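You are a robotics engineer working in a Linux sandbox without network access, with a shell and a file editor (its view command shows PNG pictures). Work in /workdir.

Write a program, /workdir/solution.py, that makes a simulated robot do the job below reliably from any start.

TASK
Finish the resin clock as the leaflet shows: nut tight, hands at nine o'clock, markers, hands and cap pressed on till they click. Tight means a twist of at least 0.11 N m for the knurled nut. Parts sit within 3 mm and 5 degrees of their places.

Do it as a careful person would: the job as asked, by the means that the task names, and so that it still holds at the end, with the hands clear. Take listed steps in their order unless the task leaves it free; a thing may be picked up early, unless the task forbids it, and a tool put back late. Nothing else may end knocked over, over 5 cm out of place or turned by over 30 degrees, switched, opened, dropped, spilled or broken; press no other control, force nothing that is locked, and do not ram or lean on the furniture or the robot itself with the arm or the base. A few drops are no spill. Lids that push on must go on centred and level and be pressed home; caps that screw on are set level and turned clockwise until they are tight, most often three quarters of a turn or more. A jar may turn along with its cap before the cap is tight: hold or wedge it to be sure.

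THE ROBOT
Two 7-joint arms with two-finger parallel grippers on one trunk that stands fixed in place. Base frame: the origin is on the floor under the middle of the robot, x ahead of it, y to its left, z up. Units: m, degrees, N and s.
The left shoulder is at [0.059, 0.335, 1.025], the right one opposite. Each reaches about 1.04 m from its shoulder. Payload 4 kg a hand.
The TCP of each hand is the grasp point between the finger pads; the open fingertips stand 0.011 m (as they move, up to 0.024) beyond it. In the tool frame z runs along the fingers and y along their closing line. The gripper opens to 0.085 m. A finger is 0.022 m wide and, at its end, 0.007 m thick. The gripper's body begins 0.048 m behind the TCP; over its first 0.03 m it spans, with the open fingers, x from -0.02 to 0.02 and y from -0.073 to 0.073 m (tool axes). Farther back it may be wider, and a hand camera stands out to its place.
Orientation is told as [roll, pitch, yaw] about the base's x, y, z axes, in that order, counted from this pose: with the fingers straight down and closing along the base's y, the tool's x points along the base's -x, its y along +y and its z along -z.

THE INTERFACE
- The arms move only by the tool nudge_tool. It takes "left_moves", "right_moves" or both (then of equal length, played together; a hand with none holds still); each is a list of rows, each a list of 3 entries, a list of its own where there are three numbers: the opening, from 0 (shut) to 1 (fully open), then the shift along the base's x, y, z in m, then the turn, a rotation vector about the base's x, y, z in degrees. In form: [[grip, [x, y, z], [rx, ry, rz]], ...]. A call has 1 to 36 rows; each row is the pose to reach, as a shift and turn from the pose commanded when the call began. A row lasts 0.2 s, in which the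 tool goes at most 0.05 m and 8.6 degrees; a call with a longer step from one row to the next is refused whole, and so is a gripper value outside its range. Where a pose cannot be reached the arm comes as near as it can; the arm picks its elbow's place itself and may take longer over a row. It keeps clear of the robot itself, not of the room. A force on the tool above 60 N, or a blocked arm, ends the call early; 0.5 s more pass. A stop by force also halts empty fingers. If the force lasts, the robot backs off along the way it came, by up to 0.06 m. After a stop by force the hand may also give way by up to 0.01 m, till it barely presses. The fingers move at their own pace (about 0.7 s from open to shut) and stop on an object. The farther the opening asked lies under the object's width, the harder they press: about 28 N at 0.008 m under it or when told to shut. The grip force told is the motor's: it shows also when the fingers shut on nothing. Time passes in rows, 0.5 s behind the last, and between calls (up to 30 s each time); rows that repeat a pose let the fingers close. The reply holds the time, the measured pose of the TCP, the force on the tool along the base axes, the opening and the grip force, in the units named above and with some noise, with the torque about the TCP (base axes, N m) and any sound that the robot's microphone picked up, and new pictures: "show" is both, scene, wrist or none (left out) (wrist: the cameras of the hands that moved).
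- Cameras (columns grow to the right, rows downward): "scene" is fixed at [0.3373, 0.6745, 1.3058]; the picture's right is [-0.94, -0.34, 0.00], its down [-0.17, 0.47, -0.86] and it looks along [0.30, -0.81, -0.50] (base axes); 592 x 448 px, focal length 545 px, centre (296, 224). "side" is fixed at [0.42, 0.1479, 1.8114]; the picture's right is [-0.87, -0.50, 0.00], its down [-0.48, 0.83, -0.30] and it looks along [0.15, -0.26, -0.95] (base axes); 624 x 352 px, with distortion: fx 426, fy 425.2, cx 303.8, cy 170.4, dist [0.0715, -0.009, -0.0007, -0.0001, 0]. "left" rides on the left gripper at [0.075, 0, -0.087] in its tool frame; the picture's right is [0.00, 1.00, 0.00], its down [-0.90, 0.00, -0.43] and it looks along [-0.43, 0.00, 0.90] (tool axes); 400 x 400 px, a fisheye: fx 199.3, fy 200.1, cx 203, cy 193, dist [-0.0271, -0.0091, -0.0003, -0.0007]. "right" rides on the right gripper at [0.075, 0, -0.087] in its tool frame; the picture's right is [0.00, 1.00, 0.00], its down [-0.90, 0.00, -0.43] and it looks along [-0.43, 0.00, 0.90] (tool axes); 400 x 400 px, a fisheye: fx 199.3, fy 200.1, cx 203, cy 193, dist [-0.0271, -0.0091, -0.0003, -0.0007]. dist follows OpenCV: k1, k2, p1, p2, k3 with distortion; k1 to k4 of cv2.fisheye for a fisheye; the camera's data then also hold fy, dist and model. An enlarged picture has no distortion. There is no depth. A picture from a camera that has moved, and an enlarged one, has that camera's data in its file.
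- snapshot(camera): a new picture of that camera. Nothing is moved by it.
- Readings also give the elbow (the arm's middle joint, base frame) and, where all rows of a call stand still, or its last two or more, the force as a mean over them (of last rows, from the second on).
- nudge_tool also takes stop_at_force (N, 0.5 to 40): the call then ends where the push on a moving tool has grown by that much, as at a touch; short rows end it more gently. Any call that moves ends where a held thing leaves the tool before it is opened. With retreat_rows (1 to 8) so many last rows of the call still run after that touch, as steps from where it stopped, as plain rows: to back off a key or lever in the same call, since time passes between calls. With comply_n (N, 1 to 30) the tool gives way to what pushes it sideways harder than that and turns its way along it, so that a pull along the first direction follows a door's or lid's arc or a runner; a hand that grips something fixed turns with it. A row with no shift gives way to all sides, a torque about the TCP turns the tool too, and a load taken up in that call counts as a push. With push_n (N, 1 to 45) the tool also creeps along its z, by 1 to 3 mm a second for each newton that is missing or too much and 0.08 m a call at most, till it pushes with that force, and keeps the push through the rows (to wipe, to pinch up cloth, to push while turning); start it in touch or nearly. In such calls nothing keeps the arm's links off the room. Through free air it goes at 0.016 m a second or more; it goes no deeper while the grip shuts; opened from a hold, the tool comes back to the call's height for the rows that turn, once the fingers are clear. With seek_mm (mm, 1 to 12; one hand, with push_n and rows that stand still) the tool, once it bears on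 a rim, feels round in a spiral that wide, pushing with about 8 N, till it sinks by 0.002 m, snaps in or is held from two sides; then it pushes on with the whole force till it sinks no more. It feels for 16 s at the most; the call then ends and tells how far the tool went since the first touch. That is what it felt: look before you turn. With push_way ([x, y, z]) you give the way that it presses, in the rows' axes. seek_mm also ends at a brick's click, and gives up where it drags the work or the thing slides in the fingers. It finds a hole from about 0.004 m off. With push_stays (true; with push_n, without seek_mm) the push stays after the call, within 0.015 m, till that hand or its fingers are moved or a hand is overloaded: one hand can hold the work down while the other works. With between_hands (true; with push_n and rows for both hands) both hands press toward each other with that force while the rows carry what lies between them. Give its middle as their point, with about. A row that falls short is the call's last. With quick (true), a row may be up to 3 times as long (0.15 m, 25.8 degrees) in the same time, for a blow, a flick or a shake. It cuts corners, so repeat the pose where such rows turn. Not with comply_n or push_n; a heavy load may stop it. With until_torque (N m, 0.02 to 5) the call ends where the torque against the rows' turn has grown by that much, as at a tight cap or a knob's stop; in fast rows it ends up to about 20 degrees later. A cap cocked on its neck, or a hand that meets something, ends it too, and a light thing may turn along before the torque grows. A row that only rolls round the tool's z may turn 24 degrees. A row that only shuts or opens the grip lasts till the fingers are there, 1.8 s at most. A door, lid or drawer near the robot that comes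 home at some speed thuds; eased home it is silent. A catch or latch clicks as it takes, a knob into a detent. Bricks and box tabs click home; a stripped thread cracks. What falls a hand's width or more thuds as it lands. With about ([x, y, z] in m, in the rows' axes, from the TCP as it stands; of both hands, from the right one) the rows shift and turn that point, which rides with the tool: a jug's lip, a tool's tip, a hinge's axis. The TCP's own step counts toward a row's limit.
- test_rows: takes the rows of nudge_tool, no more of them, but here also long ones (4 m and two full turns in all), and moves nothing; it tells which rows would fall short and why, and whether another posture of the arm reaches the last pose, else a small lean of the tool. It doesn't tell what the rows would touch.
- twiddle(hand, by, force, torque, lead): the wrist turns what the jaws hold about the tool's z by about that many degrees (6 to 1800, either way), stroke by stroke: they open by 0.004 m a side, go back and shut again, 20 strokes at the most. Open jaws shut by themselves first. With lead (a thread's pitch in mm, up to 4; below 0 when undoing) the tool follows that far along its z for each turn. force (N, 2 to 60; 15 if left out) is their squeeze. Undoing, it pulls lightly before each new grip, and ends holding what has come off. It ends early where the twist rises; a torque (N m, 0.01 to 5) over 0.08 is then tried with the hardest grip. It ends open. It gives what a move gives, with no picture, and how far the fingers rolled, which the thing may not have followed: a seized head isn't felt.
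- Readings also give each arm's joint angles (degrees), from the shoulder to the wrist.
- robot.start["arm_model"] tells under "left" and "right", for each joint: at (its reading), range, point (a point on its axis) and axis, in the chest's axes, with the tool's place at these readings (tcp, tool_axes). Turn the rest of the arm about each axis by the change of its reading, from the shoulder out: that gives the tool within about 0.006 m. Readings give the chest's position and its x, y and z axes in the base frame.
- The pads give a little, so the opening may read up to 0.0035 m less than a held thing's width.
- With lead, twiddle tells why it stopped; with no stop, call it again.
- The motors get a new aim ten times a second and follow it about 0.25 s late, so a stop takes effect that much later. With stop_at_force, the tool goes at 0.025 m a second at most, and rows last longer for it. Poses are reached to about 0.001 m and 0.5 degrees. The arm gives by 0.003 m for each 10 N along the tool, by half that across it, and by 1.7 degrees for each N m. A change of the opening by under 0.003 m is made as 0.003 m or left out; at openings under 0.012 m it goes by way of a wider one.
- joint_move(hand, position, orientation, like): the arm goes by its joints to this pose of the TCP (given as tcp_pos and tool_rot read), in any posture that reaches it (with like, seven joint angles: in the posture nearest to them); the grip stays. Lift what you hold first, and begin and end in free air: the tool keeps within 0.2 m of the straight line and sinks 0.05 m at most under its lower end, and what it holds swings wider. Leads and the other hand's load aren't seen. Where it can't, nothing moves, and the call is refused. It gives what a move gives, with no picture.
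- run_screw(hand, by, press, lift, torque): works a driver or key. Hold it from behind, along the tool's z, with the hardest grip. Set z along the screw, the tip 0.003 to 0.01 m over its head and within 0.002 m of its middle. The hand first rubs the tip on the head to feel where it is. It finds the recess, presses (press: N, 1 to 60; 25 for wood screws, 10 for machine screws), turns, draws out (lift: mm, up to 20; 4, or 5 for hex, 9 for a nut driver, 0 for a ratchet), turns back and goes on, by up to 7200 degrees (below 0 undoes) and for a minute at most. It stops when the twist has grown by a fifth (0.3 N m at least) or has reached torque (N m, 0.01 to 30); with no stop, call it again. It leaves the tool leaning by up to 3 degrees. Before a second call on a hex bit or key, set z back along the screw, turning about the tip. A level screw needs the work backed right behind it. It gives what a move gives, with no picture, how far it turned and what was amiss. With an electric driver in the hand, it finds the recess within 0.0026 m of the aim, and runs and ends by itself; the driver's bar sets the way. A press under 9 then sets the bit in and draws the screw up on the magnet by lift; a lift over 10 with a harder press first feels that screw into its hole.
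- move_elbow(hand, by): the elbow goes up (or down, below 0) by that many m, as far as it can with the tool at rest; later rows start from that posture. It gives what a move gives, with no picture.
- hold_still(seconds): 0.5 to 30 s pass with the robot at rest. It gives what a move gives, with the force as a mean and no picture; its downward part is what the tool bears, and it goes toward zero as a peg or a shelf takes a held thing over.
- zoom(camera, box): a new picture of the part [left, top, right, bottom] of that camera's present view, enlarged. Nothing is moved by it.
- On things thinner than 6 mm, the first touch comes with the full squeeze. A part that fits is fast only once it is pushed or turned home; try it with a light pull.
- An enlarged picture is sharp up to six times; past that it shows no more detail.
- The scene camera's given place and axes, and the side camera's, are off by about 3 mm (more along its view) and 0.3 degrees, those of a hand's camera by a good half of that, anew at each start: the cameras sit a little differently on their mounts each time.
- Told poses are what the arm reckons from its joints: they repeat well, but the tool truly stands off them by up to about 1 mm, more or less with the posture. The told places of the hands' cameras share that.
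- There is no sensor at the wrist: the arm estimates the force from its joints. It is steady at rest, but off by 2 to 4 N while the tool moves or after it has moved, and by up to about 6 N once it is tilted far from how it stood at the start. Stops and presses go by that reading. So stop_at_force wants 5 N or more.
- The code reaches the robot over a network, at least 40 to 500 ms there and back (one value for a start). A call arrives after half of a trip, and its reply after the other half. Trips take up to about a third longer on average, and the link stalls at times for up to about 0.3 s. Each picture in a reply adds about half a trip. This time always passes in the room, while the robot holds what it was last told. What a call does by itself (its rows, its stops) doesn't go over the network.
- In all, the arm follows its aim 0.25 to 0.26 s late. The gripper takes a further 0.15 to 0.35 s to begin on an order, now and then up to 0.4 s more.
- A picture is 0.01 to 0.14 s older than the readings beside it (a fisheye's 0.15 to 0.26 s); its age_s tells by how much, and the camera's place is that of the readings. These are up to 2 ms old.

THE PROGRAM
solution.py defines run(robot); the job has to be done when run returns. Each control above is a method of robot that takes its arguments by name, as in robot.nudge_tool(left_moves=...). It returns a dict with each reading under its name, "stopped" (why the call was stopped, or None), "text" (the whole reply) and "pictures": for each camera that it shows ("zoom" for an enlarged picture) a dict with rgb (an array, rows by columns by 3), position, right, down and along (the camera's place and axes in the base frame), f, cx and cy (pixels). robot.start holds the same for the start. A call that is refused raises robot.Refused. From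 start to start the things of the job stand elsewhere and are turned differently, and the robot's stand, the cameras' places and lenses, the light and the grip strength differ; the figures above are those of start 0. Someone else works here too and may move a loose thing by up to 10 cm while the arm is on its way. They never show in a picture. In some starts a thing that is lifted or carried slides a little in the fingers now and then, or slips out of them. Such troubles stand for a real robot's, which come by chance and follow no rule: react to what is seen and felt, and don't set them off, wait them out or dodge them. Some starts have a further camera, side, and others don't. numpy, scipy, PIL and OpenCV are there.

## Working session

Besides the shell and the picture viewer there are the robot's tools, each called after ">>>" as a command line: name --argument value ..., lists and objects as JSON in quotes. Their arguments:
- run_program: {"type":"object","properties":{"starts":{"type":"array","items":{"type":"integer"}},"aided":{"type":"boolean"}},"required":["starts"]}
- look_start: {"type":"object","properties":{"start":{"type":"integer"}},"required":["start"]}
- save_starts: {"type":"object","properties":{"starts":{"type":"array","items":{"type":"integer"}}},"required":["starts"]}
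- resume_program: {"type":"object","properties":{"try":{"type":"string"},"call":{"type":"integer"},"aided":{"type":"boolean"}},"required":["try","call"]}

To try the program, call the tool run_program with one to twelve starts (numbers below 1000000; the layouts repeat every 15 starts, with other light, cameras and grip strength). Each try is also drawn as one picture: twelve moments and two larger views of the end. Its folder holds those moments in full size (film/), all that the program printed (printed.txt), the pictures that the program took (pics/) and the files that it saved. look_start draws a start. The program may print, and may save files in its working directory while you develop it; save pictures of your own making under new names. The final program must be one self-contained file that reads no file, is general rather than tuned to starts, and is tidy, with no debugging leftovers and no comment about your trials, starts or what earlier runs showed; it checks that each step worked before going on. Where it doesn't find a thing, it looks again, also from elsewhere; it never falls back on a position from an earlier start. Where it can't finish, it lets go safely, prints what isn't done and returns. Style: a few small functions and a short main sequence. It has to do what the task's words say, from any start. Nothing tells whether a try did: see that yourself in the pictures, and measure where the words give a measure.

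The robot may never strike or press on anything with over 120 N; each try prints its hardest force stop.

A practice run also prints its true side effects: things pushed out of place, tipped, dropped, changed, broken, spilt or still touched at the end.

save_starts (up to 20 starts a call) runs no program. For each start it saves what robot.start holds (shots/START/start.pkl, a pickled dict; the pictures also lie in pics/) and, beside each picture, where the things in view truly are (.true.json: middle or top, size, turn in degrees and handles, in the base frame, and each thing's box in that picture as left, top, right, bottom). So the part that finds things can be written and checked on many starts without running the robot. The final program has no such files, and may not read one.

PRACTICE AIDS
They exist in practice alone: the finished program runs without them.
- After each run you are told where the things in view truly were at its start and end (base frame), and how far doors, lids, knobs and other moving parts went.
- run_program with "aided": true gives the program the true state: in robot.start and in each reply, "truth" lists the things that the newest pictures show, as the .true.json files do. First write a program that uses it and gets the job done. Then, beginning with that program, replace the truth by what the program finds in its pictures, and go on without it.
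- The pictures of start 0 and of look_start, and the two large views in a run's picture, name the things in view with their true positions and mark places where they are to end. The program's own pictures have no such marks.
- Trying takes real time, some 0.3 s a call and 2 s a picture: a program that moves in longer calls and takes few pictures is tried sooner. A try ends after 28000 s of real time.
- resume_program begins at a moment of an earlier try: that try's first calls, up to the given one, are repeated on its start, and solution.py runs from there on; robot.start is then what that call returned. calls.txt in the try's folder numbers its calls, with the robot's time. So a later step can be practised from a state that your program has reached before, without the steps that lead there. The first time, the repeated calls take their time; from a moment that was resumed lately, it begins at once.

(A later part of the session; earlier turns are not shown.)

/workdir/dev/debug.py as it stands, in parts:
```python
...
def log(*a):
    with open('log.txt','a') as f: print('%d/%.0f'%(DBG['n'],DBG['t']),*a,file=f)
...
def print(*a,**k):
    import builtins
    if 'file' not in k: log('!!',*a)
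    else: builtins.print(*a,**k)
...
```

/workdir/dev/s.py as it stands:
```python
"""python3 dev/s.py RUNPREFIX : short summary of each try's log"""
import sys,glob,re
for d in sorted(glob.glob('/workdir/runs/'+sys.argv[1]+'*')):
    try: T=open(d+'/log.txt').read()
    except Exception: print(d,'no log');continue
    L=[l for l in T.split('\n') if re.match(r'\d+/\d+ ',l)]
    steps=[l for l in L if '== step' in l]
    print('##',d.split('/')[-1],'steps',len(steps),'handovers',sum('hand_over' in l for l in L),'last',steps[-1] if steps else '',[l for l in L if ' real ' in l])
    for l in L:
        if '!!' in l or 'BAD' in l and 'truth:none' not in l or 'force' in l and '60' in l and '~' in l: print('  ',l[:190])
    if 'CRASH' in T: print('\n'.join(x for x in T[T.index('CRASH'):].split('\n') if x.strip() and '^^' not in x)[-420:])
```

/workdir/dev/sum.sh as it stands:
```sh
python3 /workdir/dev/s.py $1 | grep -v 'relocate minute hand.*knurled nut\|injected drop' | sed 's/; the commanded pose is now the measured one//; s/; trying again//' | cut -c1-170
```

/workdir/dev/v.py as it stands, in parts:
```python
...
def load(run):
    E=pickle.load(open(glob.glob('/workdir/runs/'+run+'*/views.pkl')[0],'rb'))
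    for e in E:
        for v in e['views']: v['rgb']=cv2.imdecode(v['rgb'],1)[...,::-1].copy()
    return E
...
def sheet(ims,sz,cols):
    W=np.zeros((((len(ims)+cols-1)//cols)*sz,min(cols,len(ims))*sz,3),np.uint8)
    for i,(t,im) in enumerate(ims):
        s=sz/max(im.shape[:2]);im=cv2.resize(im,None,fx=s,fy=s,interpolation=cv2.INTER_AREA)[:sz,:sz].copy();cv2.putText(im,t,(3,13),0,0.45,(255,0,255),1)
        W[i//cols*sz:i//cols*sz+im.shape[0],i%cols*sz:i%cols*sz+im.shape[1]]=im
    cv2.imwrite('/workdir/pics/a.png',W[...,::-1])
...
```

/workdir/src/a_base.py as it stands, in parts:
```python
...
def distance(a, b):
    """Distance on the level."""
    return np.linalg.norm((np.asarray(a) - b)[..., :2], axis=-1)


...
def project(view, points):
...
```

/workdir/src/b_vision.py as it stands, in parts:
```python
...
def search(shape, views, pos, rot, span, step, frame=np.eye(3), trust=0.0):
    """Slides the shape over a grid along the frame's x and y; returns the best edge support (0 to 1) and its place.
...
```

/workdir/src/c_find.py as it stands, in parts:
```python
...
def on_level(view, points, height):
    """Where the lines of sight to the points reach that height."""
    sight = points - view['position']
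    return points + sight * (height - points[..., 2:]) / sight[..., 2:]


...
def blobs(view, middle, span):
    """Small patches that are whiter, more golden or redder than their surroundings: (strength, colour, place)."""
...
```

>>> run_program --starts '[218,219,220,221,222,223]'

```text
start 218: the program ran to its end; ended at 1639 s after 888 calls; force stops 0; side effects: none; picture: runs/046_start218/film.png
truly, at the start (base frame, m): centre disc middle [0.785, 0.08, 0.762], turned -90.0 degrees; brass washer middle [0.785, 0.15, 0.761], turned -90.0 degrees; brass marker middle [0.59, -0.451, 0.762], turned -139.0 degrees; brass marker middle [0.63, -0.435, 0.766], turned -90.0 degrees; brass marker middle [0.567, -0.366, 0.762], turned 28.0 degrees; brass marker middle [0.58, -0.323, 0.762], turned -150.0 degrees; white marker middle [0.695, 0.075, 0.765], turned -90.0 degrees; white marker middle [0.72, 0.133, 0.759], turned 108.0 degrees; white marker middle [0.723, 0.182, 0.759], turned -168.0 degrees; white marker middle [0.67, 0.319, 0.749], turned 157.0 degrees; white marker middle [0.604, 0.054, 0.759], turned 16.0 degrees; white marker middle [0.649, 0.131, 0.759], turned -10.0 degrees; white marker middle [0.577, 0.2, 0.759], turned 84.0 degrees; white marker middle [0.58, 0.237, 0.759], turned 36.0 degrees; knurled nut middle [0.785, 0.241, 0.756], turned 57.0 degrees; hour hand middle [0.705, -0.374, 0.763], turned 90.0 degrees
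truly, at the end (base frame, m): centre disc middle [0.73, -0.131, 0.776], turned -107.0 degrees; brass washer middle [0.731, -0.13, 0.78], turned -125.0 degrees; brass marker middle [0.623, -0.13, 0.776], turned -107.0 degrees; brass marker middle [0.731, -0.022, 0.776], turned -55.0 degrees; brass marker middle [0.731, -0.238, 0.776], turned 40.0 degrees; brass marker middle [0.839, -0.13, 0.776], turned -136.0 degrees; white marker middle [0.677, -0.037, 0.775], turned -99.0 degrees; white marker middle [0.637, -0.076, 0.775], turned 140.0 degrees; white marker middle [0.824, -0.076, 0.775], turned 81.0 degrees; white marker middle [0.637, -0.184, 0.775], turned -66.0 degrees; white marker middle [0.677, -0.224, 0.775], turned 125.0 degrees; white marker middle [0.785, -0.037, 0.775], turned 101.0 degrees; white marker middle [0.785, -0.224, 0.775], turned 119.0 degrees; white marker middle [0.824, -0.184, 0.775], turned 127.0 degrees; knurled nut middle [0.731, -0.13, 0.785], turned 12.0 degrees; hour hand middle [0.73, -0.108, 0.793], turned -89.0 degrees

start 219: the program ran to its end; ended at 1651 s after 795 calls; force stops 0; side effects: none; picture: runs/046_start219/film.png
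truly, at the start (base frame, m): centre disc middle [0.785, 0.13, 0.762], turned -90.0 degrees; brass washer middle [0.785, 0.2, 0.761], turned -90.0 degrees; brass marker middle [0.553, -0.453, 0.762], turned 167.0 degrees; brass marker middle [0.56, -0.416, 0.762], turned 75.0 degrees; brass marker middle [0.553, -0.341, 0.762], turned 9.0 degrees; brass marker middle [0.607, -0.243, 0.762], turned -71.0 degrees; white marker middle [0.695, 0.125, 0.765], turned -90.0 degrees; white marker middle [0.66, 0.153, 0.759], turned -14.0 degrees; white marker middle [0.727, 0.204, 0.759], turned -90.0 degrees; white marker middle [0.669, 0.317, 0.759], turned -169.0 degrees; white marker middle [0.521, 0.08, 0.747], turned 139.0 degrees; white marker middle [0.54, 0.152, 0.75], turned -79.0 degrees; white marker middle [0.63, 0.225, 0.765], turned -90.0 degrees; white marker middle [0.625, 0.339, 0.747], turned -136.0 degrees; knurled nut middle [0.784, 0.293, 0.756], turned -126.0 degrees; hour hand middle [0.705, -0.324, 0.763], turned 90.0 degrees
truly, at the end (base frame, m): centre disc middle [0.73, -0.08, 0.776], turned -104.0 degrees; brass washer middle [0.731, -0.079, 0.78], turned -122.0 degrees; brass marker middle [0.622, -0.079, 0.776], turned -156.0 degrees; brass marker middle [0.838, -0.08, 0.776], turned 63.0 degrees; brass marker middle [0.73, -0.188, 0.776], turned 22.0 degrees; brass marker middle [0.73, 0.028, 0.776], turned -14.0 degrees; white marker middle [0.676, 0.014, 0.775], turned -99.0 degrees; white marker middle [0.637, -0.025, 0.775], turned 98.0 degrees; white marker middle [0.637, -0.133, 0.775], turned 84.0 degrees; white marker middle [0.676, -0.173, 0.775], turned 82.0 degrees; white marker middle [0.784, -0.173, 0.775], turned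 -66.0 degrees; white marker middle [0.824, -0.026, 0.775], turned 174.0 degrees; white marker middle [0.784, 0.014, 0.775], turned -103.0 degrees; white marker middle [0.824, -0.134, 0.775], turned 105.0 degrees; knurled nut middle [0.73, -0.08, 0.785], turned -171.0 degrees; hour hand middle [0.73, -0.058, 0.793], turned -89.0 degrees

start 220: the program ran to its end; ended at 1706 s after 839 calls; force stops 0; side effects: none; picture: runs/046_start220/film.png
truly, at the start (base frame, m): centre disc middle [0.785, 0.08, 0.762], turned -90.0 degrees; brass washer middle [0.785, 0.15, 0.761], turned -90.0 degrees; brass marker middle [0.66, -0.481, 0.762], turned -78.0 degrees; brass marker middle [0.575, -0.415, 0.762], turned 169.0 degrees; brass marker middle [0.59, -0.379, 0.762], turned 2.0 degrees; brass marker middle [0.56, -0.283, 0.762], turned -173.0 degrees; white marker middle [0.695, 0.075, 0.765], turned -90.0 degrees; white marker middle [0.695, 0.125, 0.765], turned -90.0 degrees; white marker middle [0.722, 0.179, 0.759], turned -76.0 degrees; white marker middle [0.695, 0.225, 0.765], turned -90.0 degrees; white marker middle [0.569, 0.015, 0.759], turned -159.0 degrees; white marker middle [0.656, 0.107, 0.759], turned -74.0 degrees; white marker middle [0.563, 0.149, 0.759], turned 78.0 degrees; white marker middle [0.66, 0.23, 0.759], turned 135.0 degrees; knurled nut middle [0.732, 0.216, 0.756], turned -13.0 degrees; hour hand middle [0.705, -0.374, 0.763], turned 90.0 degrees
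truly, at the end (base frame, m): centre disc middle [0.731, -0.13, 0.776], turned -107.0 degrees; brass washer middle [0.731, -0.13, 0.78], turned -124.0 degrees; brass marker middle [0.73, -0.022, 0.776], turned 47.0 degrees; brass marker middle [0.839, -0.13, 0.776], turned 152.0 degrees; brass marker middle [0.623, -0.13, 0.776], turned 27.0 degrees; brass marker middle [0.731, -0.238, 0.776], turned -170.0 degrees; white marker middle [0.784, -0.036, 0.775], turned -95.0 degrees; white marker middle [0.637, -0.076, 0.775], turned -107.0 degrees; white marker middle [0.637, -0.184, 0.775], turned 64.0 degrees; white marker middle [0.676, -0.037, 0.775], turned -112.0 degrees; white marker middle [0.824, -0.184, 0.775], turned 79.0 degrees; white marker middle [0.824, -0.076, 0.775], turned 88.0 degrees; white marker middle [0.785, -0.223, 0.775], turned 119.0 degrees; white marker middle [0.677, -0.224, 0.775], turned 127.0 degrees; knurled nut middle [0.731, -0.13, 0.785], turned -54.0 degrees; hour hand middle [0.731, -0.108, 0.793], turned -90.0 degrees

start 221: the program ran to its end; ended at 1658 s after 911 calls; force stops 0; side effects: none; picture: runs/046_start221/film.png
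truly, at the start (base frame, m): centre disc middle [0.785, 0.08, 0.762], turned -90.0 degrees; brass washer middle [0.785, 0.15, 0.761], turned -90.0 degrees; brass marker middle [0.589, -0.567, 0.75], turned -117.0 degrees; brass marker middle [0.63, -0.435, 0.766], turned -90.0 degrees; brass marker middle [0.583, -0.395, 0.762], turned 111.0 degrees; brass marker middle [0.554, -0.299, 0.762], turned -50.0 degrees; white marker middle [0.695, 0.075, 0.765], turned -90.0 degrees; white marker middle [0.695, 0.125, 0.765], turned -90.0 degrees; white marker middle [0.695, 0.175, 0.765], turned -90.0 degrees; white marker middle [0.657, 0.316, 0.749], turned 148.0 degrees; white marker middle [0.594, 0.074, 0.759], turned 160.0 degrees; white marker middle [0.534, 0.113, 0.747], turned -83.0 degrees; white marker middle [0.54, 0.191, 0.749], turned 53.0 degrees; white marker middle [0.654, 0.193, 0.759], turned 19.0 degrees; knurled nut middle [0.736, 0.213, 0.756], turned -151.0 degrees; hour hand middle [0.705, -0.374, 0.763], turned 90.0 degrees
truly, at the end (base frame, m): centre disc middle [0.785, 0.08, 0.762], turned -90.0 degrees; brass washer middle [0.785, 0.15, 0.761], turned -90.0 degrees; brass marker middle [0.73, -0.022, 0.776], turned 73.0 degrees; brass marker middle [0.622, -0.13, 0.776], turned -60.0 degrees; brass marker middle [0.838, -0.13, 0.776], turned 133.0 degrees; brass marker middle [0.73, -0.238, 0.776], turned -46.0 degrees; white marker middle [0.784, -0.036, 0.775], turned -94.0 degrees; white marker middle [0.637, -0.076, 0.775], turned -107.0 degrees; white marker middle [0.676, -0.036, 0.775], turned -107.0 degrees; white marker middle [0.676, -0.223, 0.775], turned -70.0 degrees; white marker middle [0.824, -0.184, 0.775],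 turned 121.0 degrees; white marker middle [0.665, -0.158, 0.781], turned -169.0 degrees; white marker middle [0.784, -0.223, 0.775], turned 56.0 degrees; white marker middle [0.824, -0.076, 0.775], turned -2.0 degrees; knurled nut middle [0.736, 0.213, 0.756], turned -151.0 degrees; hour hand middle [0.705, -0.374, 0.763], turned 90.0 degrees

start 222: the program ran to its end; ended at 1503 s after 823 calls; force stops 0; side effects: none; picture: runs/046_start222/film.png
truly, at the start (base frame, m): centre disc middle [0.785, 0.13, 0.762], turned -90.0 degrees; brass washer middle [0.785, 0.2, 0.761], turned -90.0 degrees; brass marker middle [0.633, -0.466, 0.762], turned 2.0 degrees; brass marker middle [0.593, -0.357, 0.762], turned -165.0 degrees; brass marker middle [0.591, -0.314, 0.762], turned -114.0 degrees; brass marker middle [0.629, -0.246, 0.762], turned 2.0 degrees; white marker middle [0.695, 0.125, 0.765], turned -90.0 degrees; white marker middle [0.657, 0.163, 0.759], turned -49.0 degrees; white marker middle [0.695, 0.225, 0.765], turned -90.0 degrees; white marker middle [0.744, 0.242, 0.759], turned -126.0 degrees; white marker middle [0.61, 0.073, 0.759], turned -69.0 degrees; white marker middle [0.599, 0.156, 0.759], turned -44.0 degrees; white marker middle [0.63, 0.225, 0.765], turned -90.0 degrees; white marker middle [0.577, 0.241, 0.759], turned -99.0 degrees; knurled nut middle [0.686, 0.361, 0.744], turned 85.0 degrees; hour hand middle [0.705, -0.324, 0.763], turned 90.0 degrees
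truly, at the end (base frame, m): centre disc middle [0.73, -0.08, 0.776], turned -104.0 degrees; brass washer middle [0.73, -0.08, 0.78], turned -122.0 degrees; brass marker middle [0.622, -0.08, 0.776], turned 105.0 degrees; brass marker middle [0.838, -0.08, 0.776], turned -145.0 degrees; brass marker middle [0.73, -0.188, 0.776], turned -103.0 degrees; brass marker middle [0.73, 0.028, 0.776], turned -70.0 degrees; white marker middle [0.637, -0.026, 0.775], turned -103.0 degrees; white marker middle [0.824, -0.026, 0.775], turned 93.0 degrees; white marker middle [0.676, 0.014, 0.775], turned -108.0 degrees; white marker middle [0.637, -0.134, 0.775], turned 113.0 degrees; white marker middle [0.676, -0.173, 0.775], turned 118.0 degrees; white marker middle [0.824, -0.134, 0.775], turned 118.0 degrees; white marker middle [0.784, 0.014, 0.775], turned -103.0 degrees; white marker middle [0.784, -0.173, 0.775], turned 97.0 degrees; knurled nut middle [0.73, -0.08, 0.785], turned 7.0 degrees; hour hand middle [0.73, -0.058, 0.793], turned -90.0 degrees

start 223: the program ran to its end; ended at 2367 s after 1072 calls; force stops 0; side effects: none; picture: runs/046_start223/film.png
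truly, at the start (base frame, m): 
truly, at the end (base frame, m): centre disc middle [0.731, -0.13, 0.776], turned -107.0 degrees; brass washer middle [0.731, -0.13, 0.78], turned -126.0 degrees; brass marker middle [0.623, -0.13, 0.776], turned 7.0 degrees; brass marker middle [0.731, -0.022, 0.776], turned 72.0 degrees; brass marker middle [0.839, -0.13, 0.776], turned -41.0 degrees; brass marker middle [0.731, -0.238, 0.776], turned 29.0 degrees; white marker middle [0.677, -0.037, 0.775], turned -99.0 degrees; white marker middle [0.824, -0.076, 0.775], turned 100.0 degrees; white marker middle [0.637, -0.076, 0.775], turned 104.0 degrees; white marker middle [0.637, -0.184, 0.775], turned 105.0 degrees; white marker middle [0.677, -0.224, 0.775], turned 90.0 degrees; white marker middle [0.785, -0.036, 0.775], turned 126.0 degrees; white marker middle [0.824, -0.184, 0.775], turned 92.0 degrees; white marker middle [0.785, -0.223, 0.775], turned 108.0 degrees; knurled nut middle [0.731, -0.13, 0.785], turned 87.0 degrees; hour hand middle [0.731, -0.108, 0.793], turned -89.0 degrees
```

```bash
cd /workdir; sh dev/sum.sh 046; sed -n '/== step white marker 8/,$p' runs/046_start221/log.txt | cut -c1-170 | head -90
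```

```text
## 046_start218 steps 19 handovers 7 last 883/1633 == step time check 1 ['888/1639 real 1816 s, cpu 85, rss 317']
   887/1635 !! The clock is finished.
## 046_start219 steps 19 handovers 6 last 789/1642 == step time check 1 ['795/1651 real 1961 s, cpu 77, rss 317']
   793/1646 !! The clock is finished.
## 046_start220 steps 19 handovers 6 last 834/1699 == step time check 1 ['839/1706 real 1975 s, cpu 86, rss 315']
   256/449 !! brass marker: the brass marker has moved
   838/1702 !! The clock is finished.
## 046_start221 steps 12 handovers 7 last 704/1259 == step white marker 8 ['911/1658 real 1655 s, cpu 213, rss 317']
   393/668 !! white marker: the fingers hold 0 mm instead of 14
   625/1103 !! white marker: stopped in row 6 (left hand): the held thing left the tool
   910/1654 !! Stopped: no white marker was found. Not done: white marker, centre disc, washer, nut, hour hand, minute hand, cap, time check.
## 046_start222 steps 19 handovers 6 last 818/1497 == step time check 1 ['823/1503 real 1784 s, cpu 78, rss 318']
   657/1057 !! nut: the nut has moved
   822/1500 !! The clock is finished.
## 046_start223 steps 19 handovers 11 last 1067/2358 == step time check 1 ['1072/2367 real 2845 s, cpu 112, rss 322']
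   268/554 !! brass marker: stopped in row 24 (right hand): the held thing left the tool
   367/720 !! brass marker: the brass marker does not go on
   1071/2362 !! The clock is finished.
704/1259 == step white marker 8
705/1260 take_stock 0.11 missing ['white marker']
706/1264 go_home right [ 9.5 12.9 28.7 92.6 -6.3 76.1 20.2]
714/1280 identify [ 808.8 -131.5] None truth:none
718/1288 identify [731.5 -47.7] None truth:none
722/1294 identify [749.2 -13.3] None truth:none
726/1302 identify [ 776.2 -113.8] None truth:none
732/1312 identify [ 730.6 -214.3] None truth:none
736/1318 identify [ 758.4 -205.0] None truth:none
740/1324 identify [ 772.4 -133.4] None truth:none
768/1375 stock done; missing ['white marker']
768/1375 take_stock 0.06 missing ['white marker']
776/1391 identify [ 810.2 -131.4] None truth:none
782/1402 identify [ 830.4 -112.3] None truth:none
790/1422 identify [728.2 -48.8] None truth:none
794/1430 identify [745.9 -12.5] None truth:none
798/1440 identify [ 670.5 -131.7] None truth:none
808/1460 identify [ 726.8 -214.7] None truth:none
812/1466 identify [ 742.6 -131.0] None truth:none
819/1479 identify [647.3 260.5] None truth:none
826/1494 identify [ 740.1 -560.9] None truth:none
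830/1502 identify [ 691.2 -564.0] None truth:none
834/1509 identify [ 788.9 -562.9] None truth:none
840/1519 identify [ 734.9 -561.1] None truth:none
844/1525 identify [ 588.5 -564.2] None truth:none
851/1537 identify [703.1 265.4] None truth:none
855/1546 identify [725.1 261.4] None truth:none
861/1559 identify [698.2 265.2] None truth:none
865/1567 identify [646.1 264.2] None truth:none
869/1576 identify [721.2 263.2] None truth:none
873/1585 identify [674.1 262.2] None truth:none
880/1602 identify [ 707.6 -516.8] None truth:none
884/1610 identify [ 837.9 -566.2] None truth:none
888/1617 identify [ 789.1 -562.0] None truth:none
892/1624 identify [ 740.2 -557.8] None truth:none
896/1631 identify [ 691.4 -561.0] None truth:none
902/1641 identify [ 735.1 -567.4] None truth:none
906/1647 identify [ 686.3 -568.4] None truth:none
910/1654 identify [ 589.7 -557.0] None truth:none
910/1654 stock done; missing ['white marker']
910/1654 !! Stopped: no white marker was found. Not done: white marker, centre disc, washer, nut, hour hand, minute hand, cap, time check.
911/1658 real 1655 s, cpu 213, rss 317
```

```bash
cd /workdir; awk -F/ '$1>=600 && $1<=704' runs/046_start221/log.txt | cut -c1-190; cat dev/v.py
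```

```text
600/1062 go_home right [ 6.5 12.6 24.9 92.4 -5.6 76.1 19.2]
604/1069   relocate white marker [654.0 189.8 759.2]L21/t91 m0.92 shift [ 0.4 -0.2  0.0] turn 0.8 truth:none
607/1074   take left off [-0.1 -0.2 -0.0] w13.6 F [-0.6  0.3 -0.5]
607/1074 put_down left
617/1089 identify [579.9  80.2] white marker [577.5  82.9 759.0]L-26/t91 m0.75 truth:none
617/1089 pick left white marker [577.5  82.9 759.0]L-26/t91 m0.75 twist -0 lean 0 open 16 rise -23.9 
620/1094   relocate white marker [577.4  83.1 759.0]L-27/t91 m0.91 shift [-0.0  0.2  0.0] turn 0.6 truth:none
623/1100   take left off [-0.3  0.1 -0.4] w6.0 F [-1.5 -1.1 -0.4]
623/1100 hand_over from left load axis [1.0 0.0 0.0]
625/1103     ~ nudge_tool stopped in row 6 (left hand): the held thing left the tool; the commanded pose is now the measured one
625/1103 !! white marker: stopped in row 6 (left hand): the held thing left the tool; the commanded pose is now the measured one; trying again
628/1109 go_home left [-22.3  13.6 -11.6  90.6   2.8  76.2  10.3]
631/1114 dial now [ 729.9 -129.8  773.8] yaw -0.2 seen m0.77 [ 729.9 -129.9  773.8] yaw -0.2
631/1114 take_stock 0.09 missing ['white marker']
638/1126 identify [593.2  59.1] white marker [591.2  57.1 763.3]D m0.70 truth:none
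638/1126 identify LEAN [593.2  59.1] white marker [591.3  57.0 763.3]D m0.61 truth:none
643/1137 identify [728.5 -47.5] None truth:none
643/1137 stock done; missing ['white marker']
643/1137 pick left white marker [591.2  57.1 763.3]D m0.70 twist -139 lean -20 open 22 rough 
648/1153   relocate white marker [591.6  57.0 763.2]D m0.77 shift [ 0.4 -0.0 -0.0] turn 0.0 truth:none
651/1159   take left off [-0.5 -0.3 -0.2] w13.6 F [-1.3 -1.0 -0.8]
651/1159 put_down left
659/1179 go_home left [-61.1  30.8 -76.9  89.3  29.9  84.0 -17.3]
664/1188 identify [579.9  80.2] white marker [574.0  84.4 759.1]L-27/t91 m0.76 truth:none
664/1188 pick left white marker [574.0  84.4 759.1]L-27/t91 m0.76 twist -1 lean 0 open 16 rise -23.9 
667/1193   relocate white marker [573.9  84.3 759.1]L-27/t91 m0.90 shift [-0.1 -0.1  0.0] turn 0.0 truth:none
670/1199   take left off [-0.5 -0.0  0.3] w5.6 F [ 0.1 -1.5 -0.1]
670/1199 hand_over from left load axis [1.0 0.0 0.0]
675/1209   relocate white marker [ 659.0 -128.3  820.8]L-90/t45 m0.97 shift [-1.0  0.4  0.5] turn 0.5 truth:none
678/1215   take right off [ 0.2 -0.2 -0.0] w13.6 F [1.7 0.5 1.6]
681/1223 go_home left [-27.3  13.7 -17.9  90.8   4.2  75.8   8.5]
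685/1229   seat [823.0 -75.6 773.8] shift [-0.7  0.7  0.0] m0.70
691/1238   gauge [-0.0  0.0 -0.2]
691/1238   relocate white marker [803.3 -83.7 796.6]U m0.65 shift [ 0.4 -0.4  0.0] turn 0.5 truth:none
695/1244   mate tries 1 at [ 0.7 -0.3  5.7] lean 17
696/1246     ~ nudge_tool heard: snap
704/1259   press 26 excess -0.8 clicked
704/1259 == step white marker 8
"""python3 dev/v.py RUN size cols n1 n2 ... : draws the kept views (with fitted outlines) of those call numbers -> pics/a.png"""
import sys,pickle,glob,numpy as np,cv2
exec(''.join(open(f).read() for f in sorted(glob.glob('/workdir/src/*.py'))))
def load(run):
    E=pickle.load(open(glob.glob('/workdir/runs/'+run+'*/views.pkl')[0],'rb'))
    for e in E:
        for v in e['views']: v['rgb']=cv2.imdecode(v['rgb'],1)[...,::-1].copy()
    return E
def draw(v,shape=None,pos=None,rot=None,col=(0,255,0),im=None):
    im=v['rgb'].copy() if im is None else im
    if shape is not None:
        for p in project(v,outline(shape,pos,rot,v['position'])[0]): cv2.circle(im,(int(round(p[0])),int(round(p[1]))),1,col,-1)
    return im
def sheet(ims,sz,cols):
    W=np.zeros((((len(ims)+cols-1)//cols)*sz,min(cols,len(ims))*sz,3),np.uint8)
    for i,(t,im) in enumerate(ims):
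        s=sz/max(im.shape[:2]);im=cv2.resize(im,None,fx=s,fy=s,interpolation=cv2.INTER_AREA)[:sz,:sz].copy();cv2.putText(im,t,(3,13),0,0.45,(255,0,255),1)
        W[i//cols*sz:i//cols*sz+im.shape[0],i%cols*sz:i%cols*sz+im.shape[1]]=im
    cv2.imwrite('/workdir/pics/a.png',W[...,::-1])
if __name__=='__main__':
    ims=[];sz,cols=int(sys.argv[1]),int(sys.argv[2])
    for a in sys.argv[3:]:
        if '_' in a: E=load(a);continue
        lo,hi=map(int,(a.split('-')*2)[:2])
        for e in E:
            if lo<=e['n']<=hi:
                for v in e['views']:
                    if e['tag']=='seat': im=draw(v,Shape(*e['shape']),e['pos'],np.eye(3))
                    elif e.get('part'): im=draw(v,SHAPES[e['part'][0]],*e['part'][1:])
                    elif e.get('prior'): im=draw(v,SHAPES[e['prior'][0]],*e['prior'][1:],(255,0,0))
                    else: im=draw(v)
                    ims.append(('%s %d'%(e['tag'],e['n']),im))
    sheet(ims,sz,cols)
```

```bash
cd /workdir; awk -F/ '$1>=370 && $1<=430' runs/046_start221/log.txt | cut -c1-190; python3 - <<'E'
import sys;sys.argv=['x']
exec(open('/workdir/dev/v.py').read().split("if __name__")[0])
E=load('046_start221');P=np.array([.665,-.158,.781]);ims=[]
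for e in E:
    if e['tag']=='tile' and e['n']>390:
        v=e['views'][0]
        if abs(v['middle']-P)[:2].max()<v['radius']:
            im=v['rgb'].copy();p=project(v,P).astype(int);cv2.circle(im,tuple(p.tolist()),30,(255,0,0),1);ims.append(('%d'%e['n'],im));print(e['n'],v['middle'],v['radius'],im.shape)
            B=blobs(v,v['middle'],v['radius'])
            for i,(s,c,pl) in enumerate(sorted(B,key=lambda b:-b[0])):
                pl=on_level(v,pl,.782)
                if distance(pl,P)<.02: print('  rank',i,round(s,3),c,(pl*1000).round())
sheet(ims,500,3)
E
```

```text
370/627     ~ nudge_tool heard: snap
378/640   press 26 excess -0.2 clicked
378/640 == step white marker 4
379/642 pick left white marker [532.3 113.6 747.0]L-5/t92 m0.79 twist 20 lean 0 open 16 rise -23.8 
382/646   relocate white marker [532.1 113.8 747.0]L-6/t92 m0.85 shift [-0.2  0.2  0.0] turn 0.5 truth:none
385/652   take left off [ 0.2 -0.0  0.0] w6.0 F [-1.0 -1.1  1.4]
385/652 hand_over from left load axis [1.0 0.0 0.0]
390/663   relocate white marker [ 654.8 -125.1  823.8]L-91/t44 m0.45 shift [-5.2  4.0  4.1] turn 1.3 truth:none
393/668   take right off [-0.1 -0.2  0.6] w0.0 F [0.2 1.2 1.3]
393/668 !! white marker: the fingers hold 0 mm instead of 14; trying again
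402/687 dial now [ 729.9 -129.8  773.8] yaw -0.2 seen m0.79 [ 729.8 -130.0  773.8] yaw -0.2
402/687 take_stock 0.09 missing ['white marker']
410/705 identify [ 729.7 -211.5] None truth:none
414/713 identify [709.3 -23.5] None truth:none
418/722 identify [ 755.8 -202.2] None truth:none
422/729 identify [ 755.8 -232.9] None truth:none
426/738 identify [ 773.5 -117.5] None truth:none
426/738 stock done; missing ['white marker']
426/738 pick left white marker [539.8 191.1 751.2]D m0.74 twist 16 lean -20 open 22 rough 
430/749   relocate white marker [539.8 190.9 751.2]D m0.66 shift [ 0.0 -0.3  0.0] turn 0.0 truth:none
405 [ 0.6547531  -0.12494981  0.75979231] 0.14 (400, 400, 3)
  rank 16 0.1 white [ 667. -154.  782.]
748 [ 0.58944096 -0.22924318  0.75978507] 0.11 (400, 400, 3)
771 [ 0.80035676 -0.01413733  0.75979557] 0.15 (400, 400, 3)
778 [ 0.79937109 -0.24613524  0.75977109] 0.15 (400, 400, 3)
  rank 34 0.053 white [ 666. -153.  782.]
785 [ 0.61035848 -0.0133301   0.75980669] 0.15 (400, 400, 3)
804 [ 0.60937281 -0.245328    0.75978221] 0.15 (400, 400, 3)
```

View /workdir/pics/a.png

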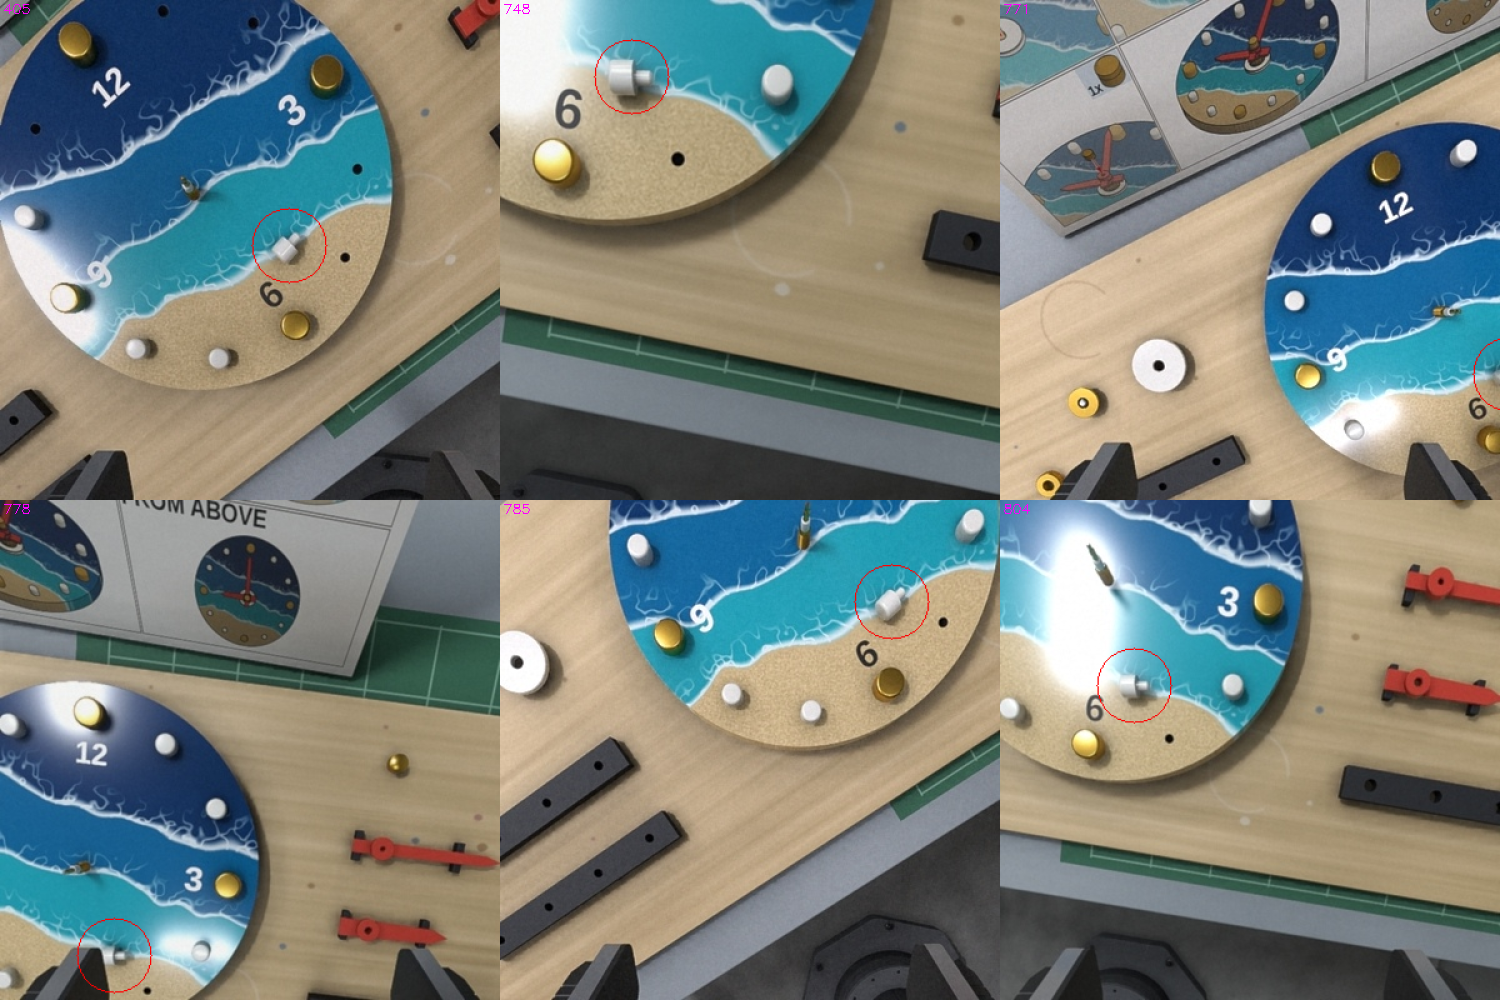

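```bash
cd /workdir; python3 dev/v.py 400 4 046_start221 382 390 675 046_start223 360-367; awk -F/ '$1>=340 && $1<=400' runs/046_start223/log.txt | cut -c1-170; echo; grep -h -A1 "hand_over" runs/04*/log.txt runs/037*/log.txt | grep -c .; grep -h -A4 "hand_over" runs/04*/log.txt runs/037*/log.txt | grep "relocate.*/t4[0-9]" | sed 's/.* m\(0\.[0-9]\).*/\1/' | sort | uniq -c
```

```text
367/720   mate tries 19 at [ 4.4 -0.8  7.5] lean 21
367/720 !! brass marker: the brass marker does not go on; trying again
367/720 put_down right
377/738 identify [ 630.4 -260.2] brass marker [ 628.0 -259.4  763.9]D m0.79 truth:none
379/744 dial now [ 730.4 -130.2  773.8] yaw 0.1 seen m0.75 [ 730.4 -129.9  773.8] yaw -0.1
383/751 identify [ 628.0 -259.4] brass marker [ 628.0 -259.4  764.2]D m0.78 truth:none
383/751 pick right brass marker [ 628.0 -259.4  764.2]D m0.78 twist -3 lean -20 open 28 rough 
386/759   relocate brass marker [ 627.8 -259.4  764.0]D m0.75 shift [-0.2 -0.0 -0.2] turn 0.0 truth:none
389/766   take right off [0.3 0.1 0.0] w19.5 F [-0.9  0.2  2.3]
389/766 put_down right
399/785 identify [ 630.4 -260.2] brass marker [ 625.4 -261.5  761.9]L7/t92 m0.71 truth:none
399/785 identify LEAN [ 630.4 -260.2] brass marker [ 625.5 -261.5  761.8]L8/t91 m0.62 truth:none
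399/785 pick right brass marker [ 625.4 -261.5  761.9]L7/t92 m0.71 twist -0 lean 0 open 18 rise -23.8 

695
      1 0.4
      1 0.7
     37 0.8
    173 0.9
```

View /workdir/pics/a.png

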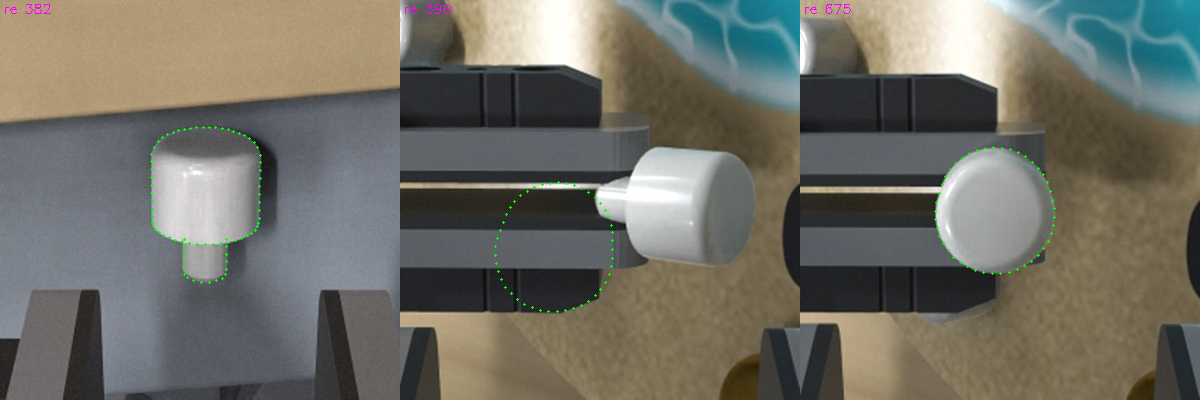

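```bash
cd /workdir; awk -F/ '$1>=262 && $1<=367' runs/046_start223/log.txt | cut -c1-170; python3 - <<'E'
import glob,re,collections,numpy as np
D=collections.defaultdict(list)
for f in glob.glob('/workdir/runs/03[3-9]*/log.txt')+glob.glob('/workdir/runs/04[0-256]*/log.txt'):
    ctx=None;L=open(f).read().split('\n')
    for i,l in enumerate(L):
        if ' pick ' in l: ctx='pick'
        elif 'hand_over' in l: ctx='over'
        elif ' gauge ' in l or ' seat ' in l: ctx='load'
        elif 'mate' in l or ' press ' in l: ctx='after'
        m=re.search(r'relocate ([a-z ]+) \[.* m(\d\.\d\d)',l)
        if m: D[ctx,m.group(1)].append((float(m.group(2)),f[14:-8],l.split('/')[0]))
        elif 'relocate None' in l: D[ctx,'None'].append((0,f[14:-8],l.split('/')[0]))
for k in sorted(D): v=sorted(D[k]);print(k,len(v),'med',v[len(v)//2][0],' '.join('%.2f(%s:%s)'%(a,b.replace('_start','_'),c) for a,b,c in v[:3]))
E
```

```text
263/539   relocate brass marker [ 571.6 -500.1  761.9]L-16/t92 m0.77 shift [ 0.2 -0.1 -0.1] turn 0.3 truth:none
266/546   take right off [-0.0 -0.2  0.1] w7.6 F [-0.5  0.6  1.4]
266/546 hand_over from right load axis [ 1.0 -0.0  0.0]
268/554     ~ nudge_tool stopped in row 24 (right hand): the held thing left the tool; the commanded pose is now the measured one
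268/554 !! brass marker: stopped in row 24 (right hand): the held thing left the tool; the commanded pose is now the measured one; trying again
272/562 dial now [ 730.4 -130.2  773.8] yaw 0.1 seen m0.74 [ 730.2 -129.4  773.8] yaw -0.1
272/562 take_stock 0.09 missing ['brass marker']
278/571 identify [ 661.3 -190.2] brass marker [ 661.7 -190.4  775.3]U m0.80 truth:none
278/571 stock done; missing []
278/571 pick right brass marker [ 661.7 -190.4  775.3]U m0.80 twist -0 lean 18 open 30 rise -0.3 
281/577   relocate brass marker [ 661.7 -190.3  775.2]U m0.72 shift [ 0.1  0.1 -0.1] turn 0.0 truth:none
284/584   take right off [ 0.3 -0.1 -0.3] w19.5 F [-0.5  0.0  0.5]
287/589   seat [ 838.4 -129.3  773.8] shift [-0.0  0.8  0.0] m0.43
291/598   gauge [0.0 0.0 6.8]
291/598   relocate brass marker [ 819.0 -136.0  803.5]U m0.44 shift [ 1.9 -0.3 -0.1] turn 2.7 truth:none
367/720   mate tries 19 at [ 4.4 -0.8  7.5] lean 21
367/720 !! brass marker: the brass marker does not go on; trying again
367/720 put_down rightTraceback (most recent call last):
  File "<stdin>", line 13, in <module>
TypeError: '<' not supported between instances of 'NoneType' and 'str'
```

```bash
cd /workdir; cat > dev/ms.py <<'E'
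import glob,re,collections,numpy as np
D=collections.defaultdict(list)
for f in glob.glob('/workdir/runs/03[3-9]*/log.txt')+glob.glob('/workdir/runs/04[0-25-9]*/log.txt'):
    ctx='-';L=open(f).read().split('\n')
    for i,l in enumerate(L):
        if ' pick ' in l: ctx='pick'
        elif 'hand_over' in l: ctx='over'
        elif ' gauge ' in l or ' seat ' in l: ctx='load'
        elif 'mate' in l or ' press ' in l: ctx='after'
        m=re.search(r'relocate ([a-z ]+) \[.* m(\d\.\d\d)',l)
        if m: D[ctx,m.group(1)].append((float(m.group(2)),f[14:-8],l.split('/')[0]))
        elif 'relocate None' in l: D[ctx,'None'].append((0,f[14:-8],l.split('/')[0]))
for k in sorted(D): v=sorted(D[k]);print(k,len(v),'med',v[len(v)//2][0],' '.join('%.2f(%s:%s)'%(a,b.replace('_start','_'),c) for a,b,c in v[:3]))
E
python3 dev/ms.py
```

```text
('-', 'hour hand') 5 med 0.64 0.61(035_33:827) 0.62(035_33:837) 0.64(035_33:797)
('after', 'cap') 2 med 0.93 0.86(042_75:1205) 0.93(042_75:1182)
('after', 'hour hand') 105 med 0.68 0.56(046_223:1069) 0.57(046_219:791) 0.58(046_218:885)
('after', 'minute hand') 101 med 0.67 0.58(042_75:1153) 0.59(036_51:208) 0.60(036_33:208)
('after', 'nut') 43 med 0.62 0.49(037_202:862) 0.55(046_223:942) 0.56(045_214:739)
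('load', 'brass marker') 156 med 0.76 0.44(046_223:291) 0.67(039_202:338) 0.68(042_88:169)
('load', 'cap') 46 med 0.78 0.72(039_202:939) 0.73(036_59:234) 0.73(042_77:1122)
('load', 'centre disc') 43 med 0.73 0.65(037_201:717) 0.65(037_202:800) 0.66(039_202:779)
('load', 'hour hand') 50 med 0.62 0.56(037_202:897) 0.56(045_214:769) 0.57(036_49:170)
('load', 'minute hand') 51 med 0.55 0.48(042_82:1035) 0.48(046_219:741) 0.49(041_60:401)
('load', 'nut') 48 med 0.76 0.61(041_60:312) 0.61(042_88:905) 0.65(041_63:352)
('load', 'washer') 43 med 0.75 0.64(041_69:230) 0.67(039_202:802) 0.67(042_78:701)
('load', 'white marker') 303 med 0.64 0.54(042_82:699) 0.55(046_222:404) 0.55(046_222:448)
('over', 'brass marker') 44 med 0.87 0.76(046_220:277) 0.81(040_208:325) 0.82(037_200:266)
('over', 'nut') 5 med 0.72 0.70(042_78:775) 0.71(045_213:682) 0.72(041_69:315)
('over', 'white marker') 220 med 0.94 0.45(046_221:390) 0.84(045_217:628) 0.85(046_219:518)
('pick', 'None') 11 med 0 0.00(033_33:189) 0.00(033_39:489) 0.00(037_201:438)
('pick', 'brass marker') 213 med 0.77 0.53(039_202:318) 0.58(042_75:261) 0.63(037_202:233)
('pick', 'cap') 71 med 0.87 0.65(042_88:1080) 0.66(041_74:407) 0.67(039_34:847)
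('pick', 'centre disc') 52 med 0.9 0.78(041_74:177) 0.81(042_77:687) 0.81(042_80:739)
('pick', 'hour hand') 65 med 0.71 0.45(041_66:351) 0.48(041_63:402) 0.59(036_59:161)
('pick', 'minute hand') 69 med 0.79 0.55(041_66:398) 0.59(040_210:1093) 0.59(040_210:1149)
('pick', 'nut') 59 med 0.7 0.61(040_208:780) 0.62(040_210:747) 0.62(046_223:919)
('pick', 'washer') 67 med 0.78 0.64(042_77:754) 0.64(042_80:825) 0.65(042_75:910)
('pick', 'white marker') 430 med 0.89 0.60(033_36:370) 0.60(045_214:551) 0.62(033_34:518)
```

```bash
cd /workdir; cat > dev/bl.py <<'E'
# dataset: tiles with white markers of known place (truth in aided runs)
import sys;sys.argv=['x']
exec(open('/workdir/dev/v.py').read().split("if __name__")[0])
import os
out=[]
for f in sorted(glob.glob('/workdir/runs/0[2-4]*/views.pkl')):
    run=f.split('/')[-2]
    if run[:3] in('043','044') or run[:3]<'026': continue
    try: E=pickle.load(open(f,'rb'))
    except Exception: continue
    for e in E:
        if e['tag']!='tile': continue
        v=e['views'][0];T=v.get('truth') or []
        if run=='046_start221' and e['n']>400: T=[dict(name='white marker',centre=[.665,-.158,.781],tilt=90)]
        T=[t for t in T if abs(np.array(t['centre'])-v['middle'])[:2].max()<v['radius']-.003]
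        if T: out.append((run,e['n'],{k:x for k,x in v.items() if k!='truth'},[(t['name'],np.array(t['centre']),t['tilt']) for t in T]))
pickle.dump(out,open('/workdir/dev/tiles.pkl','wb'))
print(len(out),sum(n=='white marker' and c[2]>.777 for o in out for n,c,t in o[3]),sum(n=='white marker' and .772<c[2]<=.777 for o in out for n,c,t in o[3]),sum(n=='white marker' and c[2]<.772 for o in out for n,c,t in o[3]))
E
python3 dev/bl.py; nproc
```

```text
823 9 415 964
2
```

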